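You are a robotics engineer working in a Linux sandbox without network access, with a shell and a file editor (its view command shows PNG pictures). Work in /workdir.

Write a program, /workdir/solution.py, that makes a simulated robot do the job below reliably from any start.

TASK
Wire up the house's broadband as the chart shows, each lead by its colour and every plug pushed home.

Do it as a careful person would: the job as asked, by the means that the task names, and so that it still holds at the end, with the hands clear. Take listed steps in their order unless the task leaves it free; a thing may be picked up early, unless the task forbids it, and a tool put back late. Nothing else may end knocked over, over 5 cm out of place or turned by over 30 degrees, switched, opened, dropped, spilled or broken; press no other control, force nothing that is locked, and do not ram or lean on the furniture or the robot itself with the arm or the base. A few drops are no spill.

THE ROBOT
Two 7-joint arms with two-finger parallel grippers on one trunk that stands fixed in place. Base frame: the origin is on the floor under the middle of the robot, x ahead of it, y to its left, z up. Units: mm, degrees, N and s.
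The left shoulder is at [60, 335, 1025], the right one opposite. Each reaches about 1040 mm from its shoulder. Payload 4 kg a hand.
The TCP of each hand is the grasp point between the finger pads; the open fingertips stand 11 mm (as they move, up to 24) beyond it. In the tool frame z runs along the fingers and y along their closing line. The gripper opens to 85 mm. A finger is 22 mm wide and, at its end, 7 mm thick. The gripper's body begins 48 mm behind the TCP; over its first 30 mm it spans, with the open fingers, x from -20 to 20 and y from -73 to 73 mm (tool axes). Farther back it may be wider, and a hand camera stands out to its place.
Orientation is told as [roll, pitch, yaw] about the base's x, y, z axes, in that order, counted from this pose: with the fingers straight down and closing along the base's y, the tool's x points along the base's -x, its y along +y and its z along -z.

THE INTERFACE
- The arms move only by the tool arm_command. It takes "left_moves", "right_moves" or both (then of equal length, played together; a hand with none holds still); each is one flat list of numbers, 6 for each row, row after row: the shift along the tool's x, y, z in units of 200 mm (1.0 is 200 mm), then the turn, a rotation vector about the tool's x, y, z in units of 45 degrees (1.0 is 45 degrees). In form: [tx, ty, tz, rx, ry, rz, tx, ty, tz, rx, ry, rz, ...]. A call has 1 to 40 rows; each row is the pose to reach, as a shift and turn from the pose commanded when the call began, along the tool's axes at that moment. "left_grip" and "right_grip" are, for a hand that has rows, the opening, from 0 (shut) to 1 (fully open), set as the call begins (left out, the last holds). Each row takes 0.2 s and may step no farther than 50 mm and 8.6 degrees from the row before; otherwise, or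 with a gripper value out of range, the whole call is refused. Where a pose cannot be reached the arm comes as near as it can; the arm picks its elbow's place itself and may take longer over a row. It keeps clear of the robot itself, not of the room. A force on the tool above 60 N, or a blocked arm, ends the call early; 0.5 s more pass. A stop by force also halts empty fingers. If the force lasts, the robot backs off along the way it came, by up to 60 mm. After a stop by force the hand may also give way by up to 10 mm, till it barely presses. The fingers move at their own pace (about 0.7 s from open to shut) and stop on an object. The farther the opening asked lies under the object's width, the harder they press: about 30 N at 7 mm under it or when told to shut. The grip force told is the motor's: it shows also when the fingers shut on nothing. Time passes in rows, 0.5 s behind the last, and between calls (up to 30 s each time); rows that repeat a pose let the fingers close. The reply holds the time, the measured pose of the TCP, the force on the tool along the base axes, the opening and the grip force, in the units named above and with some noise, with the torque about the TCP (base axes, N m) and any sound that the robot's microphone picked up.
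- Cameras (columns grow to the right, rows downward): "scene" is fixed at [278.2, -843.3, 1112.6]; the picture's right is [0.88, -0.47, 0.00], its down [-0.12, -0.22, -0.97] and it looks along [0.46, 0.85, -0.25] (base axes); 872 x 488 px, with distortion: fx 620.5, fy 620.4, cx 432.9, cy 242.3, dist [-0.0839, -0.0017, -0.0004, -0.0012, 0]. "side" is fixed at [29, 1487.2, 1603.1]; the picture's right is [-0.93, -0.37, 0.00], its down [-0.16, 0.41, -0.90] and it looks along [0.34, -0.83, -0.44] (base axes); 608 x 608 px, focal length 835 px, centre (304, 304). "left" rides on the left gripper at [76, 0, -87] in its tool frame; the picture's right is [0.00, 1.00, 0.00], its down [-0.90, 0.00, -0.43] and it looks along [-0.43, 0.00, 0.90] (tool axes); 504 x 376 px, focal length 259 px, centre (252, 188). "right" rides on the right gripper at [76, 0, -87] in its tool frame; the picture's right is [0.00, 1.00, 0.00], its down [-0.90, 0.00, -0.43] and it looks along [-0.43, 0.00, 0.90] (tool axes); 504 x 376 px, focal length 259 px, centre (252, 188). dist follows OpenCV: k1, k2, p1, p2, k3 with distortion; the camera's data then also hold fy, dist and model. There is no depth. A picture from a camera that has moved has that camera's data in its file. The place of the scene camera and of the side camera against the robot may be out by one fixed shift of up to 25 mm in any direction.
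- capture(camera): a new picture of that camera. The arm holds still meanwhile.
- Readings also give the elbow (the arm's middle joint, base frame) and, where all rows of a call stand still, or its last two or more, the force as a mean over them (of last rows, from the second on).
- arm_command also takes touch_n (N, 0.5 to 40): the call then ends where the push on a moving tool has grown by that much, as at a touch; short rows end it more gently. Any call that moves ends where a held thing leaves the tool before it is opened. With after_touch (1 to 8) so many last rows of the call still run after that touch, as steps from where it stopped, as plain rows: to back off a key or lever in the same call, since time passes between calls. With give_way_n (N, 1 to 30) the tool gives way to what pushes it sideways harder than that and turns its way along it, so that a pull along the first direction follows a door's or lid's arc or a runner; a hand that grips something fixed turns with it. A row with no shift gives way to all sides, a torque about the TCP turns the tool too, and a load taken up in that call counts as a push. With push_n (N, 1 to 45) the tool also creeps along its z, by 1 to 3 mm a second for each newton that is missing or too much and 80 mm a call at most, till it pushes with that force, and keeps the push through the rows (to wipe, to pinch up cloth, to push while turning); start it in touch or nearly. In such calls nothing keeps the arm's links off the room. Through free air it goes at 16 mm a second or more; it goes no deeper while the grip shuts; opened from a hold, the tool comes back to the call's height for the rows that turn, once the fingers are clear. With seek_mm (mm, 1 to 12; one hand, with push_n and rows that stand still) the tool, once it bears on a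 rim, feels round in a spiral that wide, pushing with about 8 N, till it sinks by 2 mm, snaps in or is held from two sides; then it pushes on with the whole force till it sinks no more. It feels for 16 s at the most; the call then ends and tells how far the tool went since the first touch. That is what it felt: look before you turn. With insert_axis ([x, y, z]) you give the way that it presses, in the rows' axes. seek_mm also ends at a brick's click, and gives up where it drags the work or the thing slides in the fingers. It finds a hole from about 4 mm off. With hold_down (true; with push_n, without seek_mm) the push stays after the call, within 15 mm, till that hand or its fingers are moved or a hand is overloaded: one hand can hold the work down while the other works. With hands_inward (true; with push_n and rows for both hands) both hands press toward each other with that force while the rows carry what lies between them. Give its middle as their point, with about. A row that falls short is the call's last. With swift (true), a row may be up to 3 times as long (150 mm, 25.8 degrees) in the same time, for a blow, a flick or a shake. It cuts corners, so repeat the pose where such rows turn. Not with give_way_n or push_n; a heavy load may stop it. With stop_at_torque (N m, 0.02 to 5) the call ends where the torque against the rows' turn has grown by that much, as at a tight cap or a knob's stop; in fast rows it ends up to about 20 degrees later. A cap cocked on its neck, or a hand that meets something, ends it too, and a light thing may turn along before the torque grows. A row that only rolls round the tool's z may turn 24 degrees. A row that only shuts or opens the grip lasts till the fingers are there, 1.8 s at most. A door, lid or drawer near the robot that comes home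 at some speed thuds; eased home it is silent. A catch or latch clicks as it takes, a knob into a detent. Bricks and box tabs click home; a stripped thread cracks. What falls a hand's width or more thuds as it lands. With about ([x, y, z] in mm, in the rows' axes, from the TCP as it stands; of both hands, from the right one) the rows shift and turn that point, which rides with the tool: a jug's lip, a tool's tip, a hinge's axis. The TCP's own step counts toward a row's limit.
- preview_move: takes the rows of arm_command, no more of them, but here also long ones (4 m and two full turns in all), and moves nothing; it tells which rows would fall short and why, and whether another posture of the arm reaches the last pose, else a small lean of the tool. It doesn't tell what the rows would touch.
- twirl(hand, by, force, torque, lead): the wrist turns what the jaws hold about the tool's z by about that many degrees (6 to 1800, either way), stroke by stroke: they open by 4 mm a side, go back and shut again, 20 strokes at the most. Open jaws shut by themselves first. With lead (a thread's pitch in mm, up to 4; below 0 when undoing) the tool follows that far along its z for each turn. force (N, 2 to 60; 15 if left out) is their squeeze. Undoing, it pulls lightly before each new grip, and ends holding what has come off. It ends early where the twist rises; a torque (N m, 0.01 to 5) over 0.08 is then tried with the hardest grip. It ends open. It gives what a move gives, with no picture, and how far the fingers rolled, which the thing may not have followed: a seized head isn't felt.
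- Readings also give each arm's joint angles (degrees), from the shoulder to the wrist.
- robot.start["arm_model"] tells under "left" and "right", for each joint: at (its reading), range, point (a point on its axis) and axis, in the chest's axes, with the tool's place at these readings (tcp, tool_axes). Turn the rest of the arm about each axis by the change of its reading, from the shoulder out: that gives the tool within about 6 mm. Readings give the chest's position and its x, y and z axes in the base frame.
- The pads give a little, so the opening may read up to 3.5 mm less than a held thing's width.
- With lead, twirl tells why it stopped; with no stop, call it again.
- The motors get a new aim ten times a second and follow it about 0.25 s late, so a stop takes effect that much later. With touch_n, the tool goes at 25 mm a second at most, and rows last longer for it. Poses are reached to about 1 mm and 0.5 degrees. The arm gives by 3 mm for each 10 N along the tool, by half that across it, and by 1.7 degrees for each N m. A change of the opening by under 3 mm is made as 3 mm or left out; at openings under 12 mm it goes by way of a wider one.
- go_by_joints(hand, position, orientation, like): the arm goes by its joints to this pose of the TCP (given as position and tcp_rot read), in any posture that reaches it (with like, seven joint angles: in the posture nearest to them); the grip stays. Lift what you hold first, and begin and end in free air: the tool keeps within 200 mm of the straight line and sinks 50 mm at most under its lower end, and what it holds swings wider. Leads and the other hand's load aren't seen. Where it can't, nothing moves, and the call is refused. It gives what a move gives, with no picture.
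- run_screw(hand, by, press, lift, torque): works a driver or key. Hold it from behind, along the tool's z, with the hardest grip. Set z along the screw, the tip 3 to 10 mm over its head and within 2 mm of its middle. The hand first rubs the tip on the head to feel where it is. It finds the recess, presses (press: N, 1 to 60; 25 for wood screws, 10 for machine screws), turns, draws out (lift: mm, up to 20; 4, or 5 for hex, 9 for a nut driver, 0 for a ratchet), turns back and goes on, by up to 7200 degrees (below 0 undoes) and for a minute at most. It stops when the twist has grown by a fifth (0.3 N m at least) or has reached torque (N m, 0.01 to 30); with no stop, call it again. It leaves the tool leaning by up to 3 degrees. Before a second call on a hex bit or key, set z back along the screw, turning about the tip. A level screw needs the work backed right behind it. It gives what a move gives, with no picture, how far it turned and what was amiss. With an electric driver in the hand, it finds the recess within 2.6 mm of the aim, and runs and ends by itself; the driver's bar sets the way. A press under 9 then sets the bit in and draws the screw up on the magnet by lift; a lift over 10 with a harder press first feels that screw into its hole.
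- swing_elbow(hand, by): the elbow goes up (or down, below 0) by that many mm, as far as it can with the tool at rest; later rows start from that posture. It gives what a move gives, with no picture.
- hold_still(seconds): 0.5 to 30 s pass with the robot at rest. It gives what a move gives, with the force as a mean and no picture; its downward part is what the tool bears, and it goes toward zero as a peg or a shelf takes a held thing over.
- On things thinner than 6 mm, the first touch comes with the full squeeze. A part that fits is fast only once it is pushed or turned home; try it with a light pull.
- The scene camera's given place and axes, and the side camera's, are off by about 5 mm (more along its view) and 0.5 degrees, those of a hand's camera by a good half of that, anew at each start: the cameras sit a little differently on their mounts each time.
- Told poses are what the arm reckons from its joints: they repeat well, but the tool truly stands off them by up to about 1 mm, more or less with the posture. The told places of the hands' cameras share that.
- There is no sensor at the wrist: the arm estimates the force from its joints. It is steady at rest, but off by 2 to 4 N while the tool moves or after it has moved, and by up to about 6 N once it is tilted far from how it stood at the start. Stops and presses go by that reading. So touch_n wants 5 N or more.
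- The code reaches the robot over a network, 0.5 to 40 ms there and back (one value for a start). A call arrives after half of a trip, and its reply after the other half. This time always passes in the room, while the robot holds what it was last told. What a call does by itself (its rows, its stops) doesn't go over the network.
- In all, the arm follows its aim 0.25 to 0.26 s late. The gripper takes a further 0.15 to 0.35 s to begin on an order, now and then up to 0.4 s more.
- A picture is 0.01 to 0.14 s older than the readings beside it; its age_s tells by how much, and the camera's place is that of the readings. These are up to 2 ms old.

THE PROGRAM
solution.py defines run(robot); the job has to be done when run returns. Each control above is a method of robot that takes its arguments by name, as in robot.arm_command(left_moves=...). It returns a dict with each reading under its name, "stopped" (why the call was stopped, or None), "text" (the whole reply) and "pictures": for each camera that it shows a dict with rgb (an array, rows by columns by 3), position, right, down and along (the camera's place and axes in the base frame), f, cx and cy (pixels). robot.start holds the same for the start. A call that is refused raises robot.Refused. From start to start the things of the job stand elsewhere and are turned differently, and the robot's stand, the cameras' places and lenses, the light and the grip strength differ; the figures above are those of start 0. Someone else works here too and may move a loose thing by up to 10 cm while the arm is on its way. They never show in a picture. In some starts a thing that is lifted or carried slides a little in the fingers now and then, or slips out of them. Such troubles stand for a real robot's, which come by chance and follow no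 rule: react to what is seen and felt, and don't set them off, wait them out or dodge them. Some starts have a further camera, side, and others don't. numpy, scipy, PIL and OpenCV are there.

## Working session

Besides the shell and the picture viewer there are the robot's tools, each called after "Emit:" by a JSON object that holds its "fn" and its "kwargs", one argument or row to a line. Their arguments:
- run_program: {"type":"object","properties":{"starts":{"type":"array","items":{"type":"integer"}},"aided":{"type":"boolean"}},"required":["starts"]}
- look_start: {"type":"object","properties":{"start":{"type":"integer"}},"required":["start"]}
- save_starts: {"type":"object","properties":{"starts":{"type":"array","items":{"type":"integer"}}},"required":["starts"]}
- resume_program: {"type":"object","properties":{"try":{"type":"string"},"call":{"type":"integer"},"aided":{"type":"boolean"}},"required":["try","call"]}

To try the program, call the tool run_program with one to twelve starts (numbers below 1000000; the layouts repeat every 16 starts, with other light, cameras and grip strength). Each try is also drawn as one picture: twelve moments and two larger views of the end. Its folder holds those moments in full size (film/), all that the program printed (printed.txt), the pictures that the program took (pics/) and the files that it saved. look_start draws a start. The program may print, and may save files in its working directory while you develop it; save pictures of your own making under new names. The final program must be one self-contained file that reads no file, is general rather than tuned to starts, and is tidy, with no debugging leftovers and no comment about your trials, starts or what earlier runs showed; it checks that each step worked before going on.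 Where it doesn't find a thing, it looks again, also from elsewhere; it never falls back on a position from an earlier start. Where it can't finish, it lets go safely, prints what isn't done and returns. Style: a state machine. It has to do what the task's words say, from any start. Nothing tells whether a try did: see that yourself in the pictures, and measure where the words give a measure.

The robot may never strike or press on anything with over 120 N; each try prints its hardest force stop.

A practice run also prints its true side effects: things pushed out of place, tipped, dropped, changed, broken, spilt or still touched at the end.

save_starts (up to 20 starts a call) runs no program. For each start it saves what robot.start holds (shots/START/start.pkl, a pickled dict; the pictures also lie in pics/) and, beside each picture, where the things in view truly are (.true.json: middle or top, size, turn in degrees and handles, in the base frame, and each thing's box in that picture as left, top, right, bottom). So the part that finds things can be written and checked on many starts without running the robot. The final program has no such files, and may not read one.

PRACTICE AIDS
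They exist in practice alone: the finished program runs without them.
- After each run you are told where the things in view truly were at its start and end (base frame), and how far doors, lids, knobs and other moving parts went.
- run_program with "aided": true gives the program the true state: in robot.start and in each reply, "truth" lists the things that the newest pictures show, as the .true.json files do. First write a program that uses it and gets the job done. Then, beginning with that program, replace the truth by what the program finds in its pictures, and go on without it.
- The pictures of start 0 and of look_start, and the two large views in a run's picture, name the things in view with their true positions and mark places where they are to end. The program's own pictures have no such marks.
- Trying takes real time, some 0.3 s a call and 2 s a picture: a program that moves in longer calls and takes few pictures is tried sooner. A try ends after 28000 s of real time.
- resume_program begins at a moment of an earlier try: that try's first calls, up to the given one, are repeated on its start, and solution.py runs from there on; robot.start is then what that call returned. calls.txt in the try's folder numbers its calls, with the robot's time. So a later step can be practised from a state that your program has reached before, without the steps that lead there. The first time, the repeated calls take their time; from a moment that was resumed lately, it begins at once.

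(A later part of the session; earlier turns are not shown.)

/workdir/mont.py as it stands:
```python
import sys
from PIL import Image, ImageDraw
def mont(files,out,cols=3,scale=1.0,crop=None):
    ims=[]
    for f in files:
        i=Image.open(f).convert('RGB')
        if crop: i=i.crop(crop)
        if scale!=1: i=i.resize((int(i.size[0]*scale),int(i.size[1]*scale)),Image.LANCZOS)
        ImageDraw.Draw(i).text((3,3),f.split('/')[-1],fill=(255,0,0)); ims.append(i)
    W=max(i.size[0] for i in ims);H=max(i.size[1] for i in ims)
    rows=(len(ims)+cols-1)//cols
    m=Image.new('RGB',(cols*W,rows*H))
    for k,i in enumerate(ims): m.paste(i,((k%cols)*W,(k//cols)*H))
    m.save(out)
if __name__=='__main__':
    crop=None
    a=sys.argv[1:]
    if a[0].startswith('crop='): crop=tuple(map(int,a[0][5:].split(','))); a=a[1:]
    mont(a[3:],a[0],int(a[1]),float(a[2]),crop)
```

Emit:
{"fn": "run_program", "kwargs": {
  "starts": [1,3,5,6,7,9,10,12,13,14],
  "aided": true
}}

```text
start 1: the program ran to its end; ended at 39 s after 14 calls; force stops 0; side effects: none; picture: runs/006_start1/film.png
truly, at the start (base frame, mm): yellow lead middle [566.0, 484.0, 743.0]; yellow plug middle [687.0, 458.0, 746.0], turned -115.0 degrees; yellow plug middle [662.0, 406.0, 746.0], turned -115.0 degrees; black lead middle [677.0, 444.0, 749.0]; black plug middle [798.0, 447.0, 746.0], turned -103.0 degrees; black plug middle [785.0, 391.0, 746.0], turned -103.0 degrees; blue lead middle [733.0, -483.0, 743.0]; blue plug middle [821.0, -395.0, 746.0], turned -59.0 degrees; blue plug middle [851.0, -445.0, 746.0], turned -59.0 degrees; green lead middle [681.0, -355.0, 743.0]; green plug middle [779.0, -279.0, 746.0], turned -66.0 degrees; green plug middle [803.0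, -333.0, 746.0], turned -66.0 degrees
truly, at the end (base frame, mm): yellow lead middle [566.0, 484.0, 743.0]; yellow plug middle [687.0, 458.0, 746.0], turned -115.0 degrees; yellow plug middle [662.0, 406.0, 746.0], turned -115.0 degrees; black lead middle [677.0, 444.0, 749.0]; black plug middle [798.0, 447.0, 746.0], turned -103.0 degrees; black plug middle [785.0, 391.0, 746.0], turned -103.0 degrees; blue lead middle [733.0, -483.0, 743.0]; blue plug middle [821.0, -395.0, 746.0], turned -59.0 degrees; blue plug middle [851.0, -445.0, 746.0], turned -59.0 degrees; green lead middle [681.0, -355.0, 743.0]; green plug middle [779.0, -279.0, 746.0], turned -66.0 degrees; green plug middle [803.0, -333.0, 746.0], turned -66.0 degrees
[-61.6, 43.2, -92.2, 97.6, -127.6, -73.5, -37.0] 11.4
cap right real 2.6
right go [ 700 -400  930] -> [699.6, -399.7, 930.6] [-0.2, -11.5, 0.3] F [0.7, 1.4, 1.1] w 85.1 0.1 stop None t 14.0 pics [] real 4.4
cap right real 0.8
right go [560 -60 950] -> [560.5, -59.6, 949.3] [0.5, -25.0, -0.3] F [-0.2, 1.4, 0.6] w 85.1 0.0 stop None t 17.5 pics [] real 9.3
cap right real 1.7
right go [ 520 -400 1020] -> [519.8, -398.4, 1021.6] [0.0, -15.3, 0.2] F [0.7, -0.1, 1.4] w 85.1 0.0 stop None t 20.6 pics [] real 5.3
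[-61.1, 43.5, -92.3, 97.2, -127.4, -74.4, -37.1] 29.8
cap left real 1.1
left go [700 400 930] -> [700.5, 400.1, 931.0] [-0.2, -12.2, 0.0] F [1.9, 1.1, -3.2] w 85.1 0.0 stop None t 32.3 pics [] real 5.0
cap left real 0.7
left go [560  60 950] -> [559.4, 59.6, 949.0] [0.0, -24.5, 0.1] F [1.1, 0.7, 0.3] w 85.1 0.1 stop None t 35.7 pics [] real 6.1
cap left real 1.1
left go [ 520  400 1020] -> [520.8, 398.8, 1020.8] [0.0, -15.5, -0.2] F [2.0, 2.0, -1.8] w 85.1 0.1 stop None t 38.8 pics [] real 5.4

start 3: the program ran to its end; ended at 38 s after 14 calls; force stops 0; side effects: none; picture: runs/006_start3/film.png
truly, at the start (base frame, mm): yellow lead middle [747.0, 454.0, 743.0]; yellow plug middle [871.0, 442.0, 746.0], turned -109.0 degrees; yellow plug middle [852.0, 387.0, 746.0], turned -109.0 degrees; black lead middle [629.0, 364.0, 743.0]; black plug middle [751.0, 374.0, 746.0], turned -99.0 degrees; black plug middle [742.0, 317.0, 746.0], turned -99.0 degrees; blue lead middle [733.0, -404.0, 743.0]; blue plug middle [847.0, -345.0, 746.0], turned -99.0 degrees; blue plug middle [838.0, -402.0, 746.0], turned -99.0 degrees; green lead middle [566.0, -364.0, 743.0]; green plug middle [685.0, -329.0, 746.0], turned -87.0 degrees; green plug middle [688.0, -387.0, 746.0], turned -87.0 degrees
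truly, at the end (base frame, mm): yellow lead middle [747.0, 454.0, 743.0]; yellow plug middle [871.0, 442.0, 746.0], turned -109.0 degrees; yellow plug middle [852.0, 387.0, 746.0], turned -109.0 degrees; black lead middle [629.0, 364.0, 743.0]; black plug middle [751.0, 374.0, 746.0], turned -99.0 degrees; black plug middle [742.0, 317.0, 746.0], turned -99.0 degrees; blue lead middle [733.0, -404.0, 743.0]; blue plug middle [847.0, -345.0, 746.0], turned -99.0 degrees; blue plug middle [838.0, -402.0, 746.0], turned -99.0 degrees; green lead middle [566.0, -364.0, 743.0]; green plug middle [685.0, -329.0, 746.0], turned -87.0 degrees; green plug middle [688.0, -387.0, 746.0], turned -87.0 degrees
[-61.4, 43.5, -92.6, 97.4, -127.2, -74.2, -37.1] 12.5
cap right real 1.7
right go [ 700 -400  930] -> [699.9, -399.3, 928.9] [0.2, -11.7, 0.0] F [0.3, -0.1, -0.6] w 85.3 0.0 stop None t 14.2 pics [] real 4.2
cap right real 0.9
right go [560 -60 950] -> [559.5, -59.4, 949.6] [0.0, -25.4, -0.3] F [1.3, -0.4, 0.1] w 85.3 0.1 stop None t 16.8 pics [] real 5.1
cap right real 1.1
right go [ 520 -400 1020] -> [522.4, -401.1, 1020.5] [0.0, -14.9, 0.2] F [-0.1, 0.9, -0.1] w 85.3 0.0 stop None t 19.3 pics [] real 5.7
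[-61.3, 43.5, -92.4, 97.4, -127.4, -74.1, -37.1] 30.7
cap left real 1.2
left go [700 400 930] -> [700.1, 399.8, 929.1] [-0.2, -11.7, -0.2] F [2.1, -0.8, -0.4] w 85.3 0.0 stop None t 32.5 pics [] real 3.4
cap left real 0.8
left go [560  60 950] -> [561.3, 59.7, 949.4] [0.5, -25.1, 0.0] F [2.2, -0.7, -1.4] w 85.3 0.0 stop None t 35.0 pics [] real 4.5
cap left real 0.6
left go [ 520  400 1020] -> [520.4, 399.8, 1017.7] [-0.2, -15.2, 0.2] F [0.9, -0.7, -0.6] w 85.3 0.2 stop None t 38.1 pics [] real 5.3

start 5: the program ran to its end; ended at 37 s after 14 calls; force stops 0; side effects: none; picture: runs/006_start5/film.png
truly, at the start (base frame, mm): yellow lead middle [750.0, 396.0, 743.0]; yellow plug middle [831.0, 490.0, 746.0], turned -54.0 degrees; yellow plug middle [865.0, 443.0, 746.0], turned -54.0 degrees; black lead middle [609.0, 375.0, 744.0]; black plug middle [731.0, 382.0, 747.0], turned -101.0 degrees; black plug middle [721.0, 325.0, 746.0], turned -101.0 degrees; blue lead middle [739.0, -490.0, 743.0]; blue plug middle [859.0, -457.0, 746.0], turned -88.0 degrees; blue plug middle [861.0, -515.0, 746.0], turned -88.0 degrees; green lead middle [586.0, -363.0, 743.0]; green plug middle [699.0, -312.0, 746.0], turned -79.0 degrees; green plug middle [710.0, -369.0, 746.0], turned -79.0 degrees
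truly, at the end (base frame, mm): yellow lead middle [750.0, 396.0, 743.0]; yellow plug middle [831.0, 490.0, 746.0], turned -54.0 degrees; yellow plug middle [865.0, 443.0, 746.0], turned -54.0 degrees; black lead middle [609.0, 375.0, 744.0]; black plug middle [731.0, 382.0, 747.0], turned -101.0 degrees; black plug middle [721.0, 325.0, 746.0], turned -101.0 degrees; blue lead middle [739.0, -490.0, 743.0]; blue plug middle [859.0, -457.0, 746.0], turned -88.0 degrees; blue plug middle [861.0, -515.0, 746.0], turned -88.0 degrees; green lead middle [586.0, -363.0, 743.0]; green plug middle [699.0, -312.0, 746.0], turned -79.0 degrees; green plug middle [710.0, -369.0, 746.0], turned -79.0 degrees
[-61.3, 43.4, -92.1, 97.2, -127.8, -73.9, -36.6] 9.5
cap right real 1.5
right go [ 700 -400  930] -> [699.4, -400.9, 931.1] [-0.3, -12.1, -0.1] F [0.0, -2.6, 0.6] w 85.3 0.0 stop None t 11.9 pics [] real 4.9
cap right real 0.8
right go [560 -60 950] -> [559.2, -60.7, 950.3] [0.2, -24.8, 0.0] F [1.3, -2.2, 1.1] w 85.3 0.0 stop None t 15.3 pics [] real 6.1
cap right real 1.2
right go [ 520 -400 1020] -> [520.2, -398.3, 1020.3] [0.0, -15.3, 0.0] F [-0.9, -2.3, 0.6] w 85.3 0.1 stop None t 18.4 pics [] real 5.5
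[-61.3, 43.1, -92.0, 97.3, -127.9, -73.9, -36.9] 28.2
cap left real 1.3
left go [700 400 930] -> [700.0, 401.2, 931.3] [0.0, -11.9, -0.1] F [-0.8, -1.3, -1.2] w 85.3 0.1 stop None t 30.7 pics [] real 5.4
cap left real 0.8
left go [560  60 950] -> [560.0, 59.0, 948.0] [-0.1, -25.2, 0.0] F [-0.7, 1.2, 0.8] w 85.3 0.1 stop None t 34.2 pics [] real 6.5
cap left real 1.4
left go [ 520  400 1020] -> [520.4, 399.1, 1021.5] [0.2, -15.0, -0.1] F [-0.2, -0.3, 0.3] w 85.3 0.0 stop None t 37.3 pics [] real 7.6

start 6: the program ran to its end; ended at 36 s after 14 calls; force stops 0; side effects: none; picture: runs/006_start6/film.png
truly, at the start (base frame, mm): yellow lead middle [795.0, 222.0, 783.0]; yellow plug middle [864.0, 309.0, 746.0], turned -56.0 degrees; yellow plug middle [897.0, 261.0, 746.0], turned -56.0 degrees; black lead middle [570.0, 372.0, 743.0]; black plug middle [684.0, 325.0, 746.0], turned -126.0 degrees; black plug middle [649.0, 278.0, 746.0], turned -126.0 degrees; blue lead middle [754.0, -445.0, 743.0]; blue plug middle [863.0, -384.0, 746.0], turned -74.0 degrees; blue plug middle [878.0, -440.0, 746.0], turned -74.0 degrees; green lead middle [611.0, -417.0, 744.0]; green plug middle [730.0, -380.0, 746.0], turned -86.0 degrees; green plug middle [733.0, -437.0, 747.0], turned -87.0 degrees
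truly, at the end (base frame, mm): yellow lead middle [795.0, 222.0, 783.0]; yellow plug middle [864.0, 309.0, 746.0], turned -56.0 degrees; yellow plug middle [897.0, 261.0, 746.0], turned -56.0 degrees; black lead middle [570.0, 372.0, 743.0]; black plug middle [684.0, 325.0, 746.0], turned -126.0 degrees; black plug middle [649.0, 278.0, 746.0], turned -126.0 degrees; blue lead middle [754.0, -445.0, 743.0]; blue plug middle [863.0, -384.0, 746.0], turned -74.0 degrees; blue plug middle [878.0, -440.0, 746.0], turned -74.0 degrees; green lead middle [611.0, -417.0, 744.0]; green plug middle [730.0, -380.0, 746.0], turned -86.0 degrees; green plug middle [733.0, -437.0, 747.0], turned -87.0 degrees
[-61.3, 43.7, -92.4, 97.2, -127.4, -74.4, -36.9] 9.4
cap right real 1.6
right go [ 700 -400  930] -> [699.6, -400.5, 931.1] [0.1, -12.2, 0.0] F [-0.6, 0.7, -1.4] w 85.3 0.2 stop None t 11.9 pics [] real 4.7
cap right real 0.7
right go [560 -60 950] -> [561.4, -60.4, 948.5] [-0.1, -24.9, 0.2] F [0.7, 0.0, -3.0] w 85.3 0.0 stop None t 15.2 pics [] real 5.8
cap right real 1.5
right go [ 520 -400 1020] -> [518.7, -398.6, 1020.7] [-0.2, -14.8, -0.3] F [-1.7, -0.1, -2.1] w 85.3 0.0 stop None t 18.3 pics [] real 5.6
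[-61.3, 43.4, -92.3, 97.2, -127.6, -74.2, -36.8] 29.7
cap left real 2.6
left go [700 400 930] -> [699.6, 400.0, 929.3] [0.1, -12.0, -0.1] F [0.8, -3.3, 0.9] w 85.3 0.1 stop None t 31.6 pics [] real 4.6
cap left real 0.8
left go [560  60 950] -> [561.0, 60.4, 951.9] [0.1, -25.2, 0.4] F [0.0, -2.2, -0.2] w 85.3 0.0 stop None t 34.1 pics [] real 4.9
cap left real 0.7
left go [ 520  400 1020] -> [521.8, 399.7, 1018.7] [-0.3, -14.9, -0.4] F [1.2, -3.8, -0.3] w 85.3 0.2 stop None t 36.5 pics [] real 4.1

start 7: the program crashed; ended at 18 s after 8 calls; force stops 0; side effects: none; picture: runs/006_start7/film.png
truly, at the start (base frame, mm): yellow lead middle [760.0, 317.0, 743.0]; yellow plug middle [857.0, 382.0, 746.0], turned -58.0 degrees; yellow plug middle [888.0, 333.0, 746.0], turned -58.0 degrees; black lead middle [522.0, 306.0, 742.0]; black plug middle [626.0, 370.0, 746.0], turned -73.0 degrees; black plug middle [643.0, 315.0, 746.0], turned -73.0 degrees; blue lead middle [761.0, -404.0, 743.0]; blue plug middle [841.0, -304.0, 746.0], turned -62.0 degrees; blue plug middle [868.0, -356.0, 746.0], turned -62.0 degrees; green lead middle [567.0, -382.0, 743.0]; green plug middle [685.0, -343.0, 746.0], turned -85.0 degrees; green plug middle [690.0, -401.0, 746.0], turned -85.0 degrees
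truly, at the end (base frame, mm): yellow lead middle [760.0, 317.0, 743.0]; yellow plug middle [857.0, 382.0, 746.0], turned -58.0 degrees; yellow plug middle [888.0, 333.0, 746.0], turned -58.0 degrees; black lead middle [522.0, 306.0, 742.0]; black plug middle [626.0, 370.0, 746.0], turned -73.0 degrees; black plug middle [643.0, 315.0, 746.0], turned -73.0 degrees; blue lead middle [761.0, -404.0, 743.0]; blue plug middle [841.0, -304.0, 746.0], turned -62.0 degrees; blue plug middle [868.0, -356.0, 746.0], turned -62.0 degrees; green lead middle [567.0, -382.0, 743.0]; green plug middle [685.0, -343.0, 746.0], turned -85.0 degrees; green plug middle [690.0, -401.0, 746.0], turned -85.0 degrees
[-61.2, 43.3, -92.0, 97.0, -127.9, -74.1, -36.6] 11.7
cap right real 1.6
right go [ 700 -400  930] -> [700.6, -399.8, 930.0] [0.0, -12.1, 0.2] F [-0.6, 1.1, 0.1] w 85.2 0.0 stop None t 13.4 pics [] real 3.4
cap right real 0.9
right go [560 -60 950] -> [560.8, -60.7, 950.1] [-0.2, -24.9, -0.4] F [1.6, -0.7, -0.7] w 85.2 0.0 stop None t 15.9 pics [] real 5.6
cap right real 0.7
right go [ 520 -400 1020] -> [521.4, -400.1, 1019.7] [0.2, -15.1, 0.3] F [0.3, 0.6, 0.8] w 85.2 0.1 stop None t 18.4 pics [] real 6.5
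Traceback (most recent call last):
  File "solution.py", line 31, in run
    b.last=robot.go_by_joints(hand=h,position=[520,400*s,1020],orientation=[0,-15,0],like=[-68,46,-97,110,-116,-63,-47])
           ~~~~~~~~~~~~~~~~~~^^^^^^^^^^^^^^^^^^^^^^^^^^^^^^^^^^^^^^^^^^^^^^^^^^^^^^^^^^^^^^^^^^^^^^^^^^^^^^^^^^^^^^^^^^^
Refused: it found no way there; nothing moved

start 9: the program ran to its end; ended at 44 s after 14 calls; force stops 0; side effects: none; picture: runs/006_start9/film.png
truly, at the start (base frame, mm): yellow lead middle [566.0, 513.0, 744.0]; yellow plug middle [691.0, 517.0, 746.0], turned -101.0 degrees; yellow plug middle [679.0, 473.0, 747.0], turned -92.0 degrees; black lead middle [634.0, 422.0, 746.0]; black plug middle [746.0, 372.0, 746.0], turned -125.0 degrees; black plug middle [714.0, 330.0, 746.0], turned -127.0 degrees; blue lead middle [569.0, -462.0, 743.0]; blue plug middle [692.0, -449.0, 746.0], turned -98.0 degrees; blue plug middle [684.0, -507.0, 746.0], turned -98.0 degrees; green lead middle [680.0, -380.0, 743.0]; green plug middle [802.0, -358.0, 746.0], turned -93.0 degrees; green plug middle [799.0, -416.0, 746.0], turned -93.0 degrees
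truly, at the end (base frame, mm): yellow lead middle [566.0, 513.0, 744.0]; yellow plug middle [691.0, 517.0, 746.0], turned -101.0 degrees; yellow plug middle [679.0, 473.0, 747.0], turned -92.0 degrees; black lead middle [634.0, 422.0, 746.0]; black plug middle [746.0, 372.0, 746.0], turned -125.0 degrees; black plug middle [714.0, 330.0, 746.0], turned -127.0 degrees; blue lead middle [569.0, -462.0, 743.0]; blue plug middle [692.0, -449.0, 746.0], turned -98.0 degrees; blue plug middle [684.0, -507.0, 746.0], turned -98.0 degrees; green lead middle [680.0, -380.0, 743.0]; green plug middle [802.0, -358.0, 746.0], turned -93.0 degrees; green plug middle [799.0, -416.0, 746.0], turned -93.0 degrees
[-61.4, 43.3, -92.3, 97.4, -127.6, -74.0, -37.0] 11.7
cap right real 1.4
right go [ 700 -400  930] -> [699.8, -399.3, 930.3] [0.0, -11.8, 0.1] F [1.0, -1.2, -0.9] w 85.3 0.1 stop None t 14.2 pics [] real 4.6
cap right real 0.8
right go [560 -60 950] -> [561.1, -61.1, 948.9] [0.2, -25.0, -0.2] F [0.2, -0.7, 0.6] w 85.3 0.1 stop None t 17.5 pics [] real 6.5
cap right real 1.2
right go [ 520 -400 1020] -> [520.0, -398.4, 1020.6] [-0.1, -15.1, 0.2] F [1.5, 0.0, -1.7] w 85.3 0.0 stop None t 20.6 pics [] real 5.1
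[-61.0, 43.2, -92.1, 97.3, -127.4, -74.1, -37.1] 35.5
cap left real 1.5
left go [700 400 930] -> [699.6, 400.2, 930.7] [-0.3, -12.1, -0.1] F [-1.9, -0.7, 0.0] w 85.3 0.1 stop None t 38.0 pics [] real 4.3
cap left real 0.9
left go [560  60 950] -> [561.0, 60.0, 949.1] [-0.2, -24.7, 0.2] F [-1.5, -0.2, 0.7] w 85.3 0.0 stop None t 41.4 pics [] real 6.0
cap left real 1.3
left go [ 520  400 1020] -> [519.8, 400.1, 1021.7] [0.0, -15.3, -0.1] F [-1.3, -1.3, 0.9] w 85.3 0.0 stop None t 43.7 pics [] real 6.1

start 10: the program ran to its end; ended at 42 s after 14 calls; force stops 0; side effects: none; picture: runs/006_start10/film.png
truly, at the start (base frame, mm): yellow lead middle [555.0, 426.0, 743.0]; yellow plug middle [630.0, 524.0, 746.0], turned -51.0 degrees; yellow plug middle [667.0, 479.0, 746.0], turned -51.0 degrees; black lead middle [667.0, 366.0, 743.0]; black plug middle [779.0, 417.0, 746.0], turned -79.0 degrees; black plug middle [790.0, 360.0, 746.0], turned -79.0 degrees; blue lead middle [517.0, -319.0, 742.0]; blue plug middle [640.0, -302.0, 746.0], turned -96.0 degrees; blue plug middle [634.0, -360.0, 746.0], turned -96.0 degrees; green lead middle [756.0, -250.0, 753.0]; green plug middle [882.0, -250.0, 746.0], turned -114.0 degrees; green plug middle [859.0, -303.0, 746.0], turned -114.0 degrees
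truly, at the end (base frame, mm): yellow lead middle [555.0, 426.0, 743.0]; yellow plug middle [630.0, 524.0, 746.0], turned -51.0 degrees; yellow plug middle [667.0, 479.0, 746.0], turned -51.0 degrees; black lead middle [667.0, 366.0, 743.0]; black plug middle [779.0, 417.0, 746.0], turned -79.0 degrees; black plug middle [790.0, 360.0, 746.0], turned -79.0 degrees; blue lead middle [517.0, -319.0, 742.0]; blue plug middle [640.0, -302.0, 746.0], turned -96.0 degrees; blue plug middle [634.0, -360.0, 746.0], turned -96.0 degrees; green lead middle [756.0, -250.0, 753.0]; green plug middle [882.0, -250.0, 746.0], turned -114.0 degrees; green plug middle [859.0, -303.0, 746.0], turned -114.0 degrees
[-61.4, 43.6, -92.6, 97.3, -127.3, -74.2, -37.2] 10.7
cap right real 1.4
right go [ 700 -400  930] -> [699.4, -399.4, 930.4] [-0.3, -11.8, 0.2] F [0.2, 0.4, 0.2] w 85.2 0.1 stop None t 13.2 pics [] real 4.5
cap right real 0.7
right go [560 -60 950] -> [561.2, -60.8, 949.3] [0.2, -25.1, -0.4] F [1.1, 0.7, -0.2] w 85.2 0.1 stop None t 16.5 pics [] real 6.0
cap right real 1.5
right go [ 520 -400 1020] -> [520.8, -399.3, 1020.4] [0.1, -14.9, 0.4] F [0.5, 0.7, 0.5] w 85.2 0.1 stop None t 19.6 pics [] real 5.6
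[-61.4, 43.0, -92.0, 97.4, -127.8, -73.7, -36.7] 33.1
cap left real 1.5
left go [700 400 930] -> [699.8, 399.7, 930.9] [-0.2, -12.1, -0.2] F [1.3, 0.9, -0.5] w 85.2 0.1 stop None t 35.6 pics [] real 4.8
cap left real 0.7
left go [560  60 950] -> [561.8, 59.9, 947.9] [0.3, -24.7, 0.2] F [0.3, 0.1, 0.5] w 85.2 0.1 stop None t 38.9 pics [] real 5.9
cap left real 1.4
left go [ 520  400 1020] -> [521.1, 399.5, 1019.5] [-0.1, -15.3, -0.2] F [-0.2, 0.6, 0.1] w 85.2 0.1 stop None t 42.0 pics [] real 6.2

start 12: the program ran to its end; ended at 44 s after 14 calls; force stops 0; side effects: none; picture: runs/006_start12/film.png
truly, at the start (base frame, mm): yellow lead middle [653.0, 454.0, 743.0]; yellow plug middle [774.0, 480.0, 746.0], turned -91.0 degrees; yellow plug middle [773.0, 422.0, 746.0], turned -91.0 degrees; black lead middle [538.0, 318.0, 743.0]; black plug middle [649.0, 268.0, 746.0], turned -128.0 degrees; black plug middle [614.0, 223.0, 746.0], turned -128.0 degrees; blue lead middle [798.0, -453.0, 743.0]; blue plug middle [879.0, -360.0, 746.0], turned -55.0 degrees; blue plug middle [913.0, -407.0, 746.0], turned -55.0 degrees; green lead middle [586.0, -329.0, 743.0]; green plug middle [705.0, -365.0, 746.0], turned -121.0 degrees; green plug middle [675.0, -415.0, 746.0], turned -121.0 degrees
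truly, at the end (base frame, mm): yellow lead middle [653.0, 454.0, 743.0]; yellow plug middle [774.0, 480.0, 746.0], turned -91.0 degrees; yellow plug middle [773.0, 422.0, 746.0], turned -91.0 degrees; black lead middle [538.0, 318.0, 743.0]; black plug middle [649.0, 268.0, 746.0], turned -128.0 degrees; black plug middle [614.0, 223.0, 746.0], turned -128.0 degrees; blue lead middle [798.0, -453.0, 743.0]; blue plug middle [879.0, -360.0, 746.0], turned -55.0 degrees; blue plug middle [913.0, -407.0, 746.0], turned -55.0 degrees; green lead middle [586.0, -329.0, 743.0]; green plug middle [705.0, -365.0, 746.0], turned -121.0 degrees; green plug middle [675.0, -415.0, 746.0], turned -121.0 degrees
[-61.5, 43.0, -92.0, 97.5, -127.7, -73.5, -37.0] 14.9
cap right real 1.0
right go [ 700 -400  930] -> [699.5, -398.4, 928.6] [-0.1, -11.7, 0.5] F [0.3, 1.3, 0.3] w 85.1 0.0 stop None t 16.7 pics [] real 3.7
cap right real 0.7
right go [560 -60 950] -> [561.6, -60.5, 950.7] [-0.1, -24.9, -0.3] F [2.2, 1.0, -0.5] w 85.1 0.0 stop None t 19.2 pics [] real 4.3
cap right real 0.5
right go [ 520 -400 1020] -> [520.6, -400.1, 1019.3] [0.4, -15.2, -0.1] F [0.3, 0.4, 1.5] w 85.1 0.1 stop None t 21.7 pics [] real 4.4
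[-61.2, 43.1, -91.9, 97.2, -127.9, -74.1, -36.7] 35.7
cap left real 0.9
left go [700 400 930] -> [700.6, 399.9, 931.8] [-0.1, -12.3, 0.0] F [-1.0, 0.8, 0.6] w 85.1 0.1 stop None t 38.2 pics [] real 4.3
cap left real 0.5
left go [560  60 950] -> [560.2, 60.3, 948.4] [-0.2, -25.0, 0.1] F [0.8, -0.9, 0.7] w 85.1 0.1 stop None t 41.4 pics [] real 5.8
cap left real 0.8
left go [ 520  400 1020] -> [520.5, 398.5, 1021.7] [0.3, -15.0, 0.0] F [1.6, 0.0, 1.6] w 85.1 0.1 stop None t 44.5 pics [] real 4.7

start 13: the program ran to its end; ended at 35 s after 14 calls; force stops 0; side effects: none; picture: runs/006_start13/film.png
truly, at the start (base frame, mm): yellow lead middle [748.0, 602.0, 743.0]; yellow plug middle [865.0, 561.0, 746.0], turned -123.0 degrees; yellow plug middle [834.0, 512.0, 746.0], turned -123.0 degrees; black lead middle [621.0, 381.0, 743.0]; black plug middle [734.0, 428.0, 746.0], turned -81.0 degrees; black plug middle [743.0, 371.0, 746.0], turned -81.0 degrees; blue lead middle [650.0, -413.0, 743.0]; blue plug middle [774.0, -424.0, 746.0], turned -108.0 degrees; blue plug middle [756.0, -479.0, 746.0], turned -108.0 degrees; green lead middle [734.0, -257.0, 743.0]; green plug middle [863.0, -258.0, 746.0], turned -123.0 degrees; green plug middle [831.0, -307.0, 746.0], turned -123.0 degrees
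truly, at the end (base frame, mm): yellow lead middle [748.0, 602.0, 743.0]; yellow plug middle [865.0, 561.0, 746.0], turned -123.0 degrees; yellow plug middle [834.0, 512.0, 746.0], turned -123.0 degrees; black lead middle [621.0, 381.0, 743.0]; black plug middle [734.0, 428.0, 746.0], turned -81.0 degrees; black plug middle [743.0, 371.0, 746.0], turned -81.0 degrees; blue lead middle [650.0, -413.0, 743.0]; blue plug middle [774.0, -424.0, 746.0], turned -108.0 degrees; blue plug middle [756.0, -479.0, 746.0], turned -108.0 degrees; green lead middle [734.0, -257.0, 743.0]; green plug middle [863.0, -258.0, 746.0], turned -123.0 degrees; green plug middle [831.0, -307.0, 746.0], turned -123.0 degrees
[-61.3, 43.5, -92.4, 97.4, -127.3, -74.0, -37.1] 10.4
cap right real 1.7
right go [ 700 -400  930] -> [699.3, -398.8, 928.8] [-0.1, -11.5, 0.3] F [-1.2, -0.2, 1.3] w 85.1 0.0 stop None t 12.2 pics [] real 4.6
cap right real 0.9
right go [560 -60 950] -> [560.9, -60.2, 951.4] [0.3, -25.4, -0.5] F [0.6, -0.8, 1.1] w 85.1 0.0 stop None t 14.7 pics [] real 5.7
cap right real 0.7
right go [ 520 -400 1020] -> [521.3, -400.6, 1020.4] [0.0, -15.1, 0.2] F [-0.5, 0.8, -0.6] w 85.1 0.2 stop None t 17.1 pics [] real 3.5
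[-61.6, 43.1, -92.0, 97.6, -127.8, -73.4, -36.8] 26.2
cap left real 1.1
left go [700 400 930] -> [699.4, 399.9, 929.9] [0.0, -11.9, -0.1] F [-1.2, -1.9, -1.7] w 85.1 0.0 stop None t 28.7 pics [] real 4.0
cap left real 0.6
left go [560  60 950] -> [559.4, 59.4, 950.3] [0.0, -24.7, 0.0] F [0.1, -3.1, -0.1] w 85.1 0.0 stop None t 31.4 pics [] real 4.7
cap left real 1.0
left go [ 520  400 1020] -> [520.6, 399.7, 1020.0] [0.2, -15.0, -0.2] F [0.6, -1.3, -1.0] w 85.1 0.0 stop None t 34.5 pics [] real 5.3

start 14: the program ran to its end; ended at 42 s after 14 calls; force stops 0; side effects: none; picture: runs/006_start14/film.png
truly, at the start (base frame, mm): yellow lead middle [776.0, 426.0, 743.0]; yellow plug middle [872.0, 487.0, 746.0], turned -56.0 degrees; yellow plug middle [905.0, 439.0, 746.0], turned -56.0 degrees; black lead middle [604.0, 293.0, 743.0]; black plug middle [683.0, 386.0, 747.0], turned -54.0 degrees; black plug middle [717.0, 339.0, 746.0], turned -54.0 degrees; blue lead middle [767.0, -542.0, 743.0]; blue plug middle [845.0, -445.0, 746.0], turned -52.0 degrees; blue plug middle [880.0, -491.0, 746.0], turned -52.0 degrees; green lead middle [542.0, -343.0, 743.0]; green plug middle [664.0, -316.0, 746.0], turned -91.0 degrees; green plug middle [662.0, -374.0, 746.0], turned -91.0 degrees
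truly, at the end (base frame, mm): yellow lead middle [776.0, 426.0, 743.0]; yellow plug middle [872.0, 487.0, 746.0], turned -56.0 degrees; yellow plug middle [905.0, 439.0, 746.0], turned -56.0 degrees; black lead middle [604.0, 293.0, 743.0]; black plug middle [683.0, 386.0, 747.0], turned -54.0 degrees; black plug middle [717.0, 339.0, 746.0], turned -54.0 degrees; blue lead middle [767.0, -542.0, 743.0]; blue plug middle [845.0, -445.0, 746.0], turned -52.0 degrees; blue plug middle [880.0, -491.0, 746.0], turned -52.0 degrees; green lead middle [542.0, -343.0, 743.0]; green plug middle [664.0, -316.0, 746.0], turned -91.0 degrees; green plug middle [662.0, -374.0, 746.0], turned -91.0 degrees
[-61.2, 43.1, -91.8, 97.3, -127.8, -73.9, -36.5] 14.5
cap right real 1.2
right go [ 700 -400  930] -> [699.7, -400.7, 931.7] [0.1, -12.1, -0.1] F [-0.9, -0.3, -0.6] w 85.2 0.2 stop None t 17.1 pics [] real 4.1
cap right real 0.7
right go [560 -60 950] -> [561.3, -60.3, 949.8] [0.0, -24.9, -0.1] F [-0.4, -0.1, 1.4] w 85.2 0.1 stop None t 20.4 pics [] real 5.6
cap right real 1.1
right go [ 520 -400 1020] -> [519.9, -400.1, 1019.3] [0.1, -15.2, -0.2] F [-0.7, 0.2, -0.4] w 85.2 0.2 stop None t 22.9 pics [] real 4.1
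[-61.1, 43.4, -92.2, 97.3, -127.4, -74.3, -37.0] 35.6
cap left real 1.0
left go [700 400 930] -> [700.8, 398.8, 931.1] [-0.2, -12.1, 0.2] F [-0.8, -0.8, 0.5] w 85.2 0.0 stop None t 37.5 pics [] real 3.2
cap left real 0.6
left go [560  60 950] -> [559.2, 60.8, 950.3] [0.1, -25.1, 0.2] F [0.4, 1.3, -0.5] w 85.2 0.1 stop None t 40.0 pics [] real 4.1
cap left real 0.5
left go [ 520  400 1020] -> [521.6, 401.7, 1019.1] [-0.5, -15.1, -0.2] F [-0.6, -2.2, 0.6] w 85.2 0.0 stop None t 42.4 pics [] real 4.2
```

```bash
cd /workdir
ls runs/006_start1/pics | grep png | tr '\n' ' '; python3 - <<'EOF'
from mont import mont
import glob
fs=[]
for s in (1,6,9,10,12):
    p=sorted(f for f in glob.glob(f'runs/006_start{s}/pics/*.png') if '000_' not in f)
    fs+=[p[0],p[1],p[3],p[4]]
mont(fs,'view/a.png',4,0.9)
fs=[]
for s in (3,5,7,13,14,10):
    p=sorted(f for f in glob.glob(f'runs/006_start{s}/pics/*.png') if '000_' not in f)
    fs+=[p[2]]
mont(fs,'view/b.png',3,1)
EOF
```

```text
000_left.png 000_right.png 000_scene.png 000_side.png 003_right.png 005_right.png 008_right.png 012_left.png 014_left.png 017_left.png 
```

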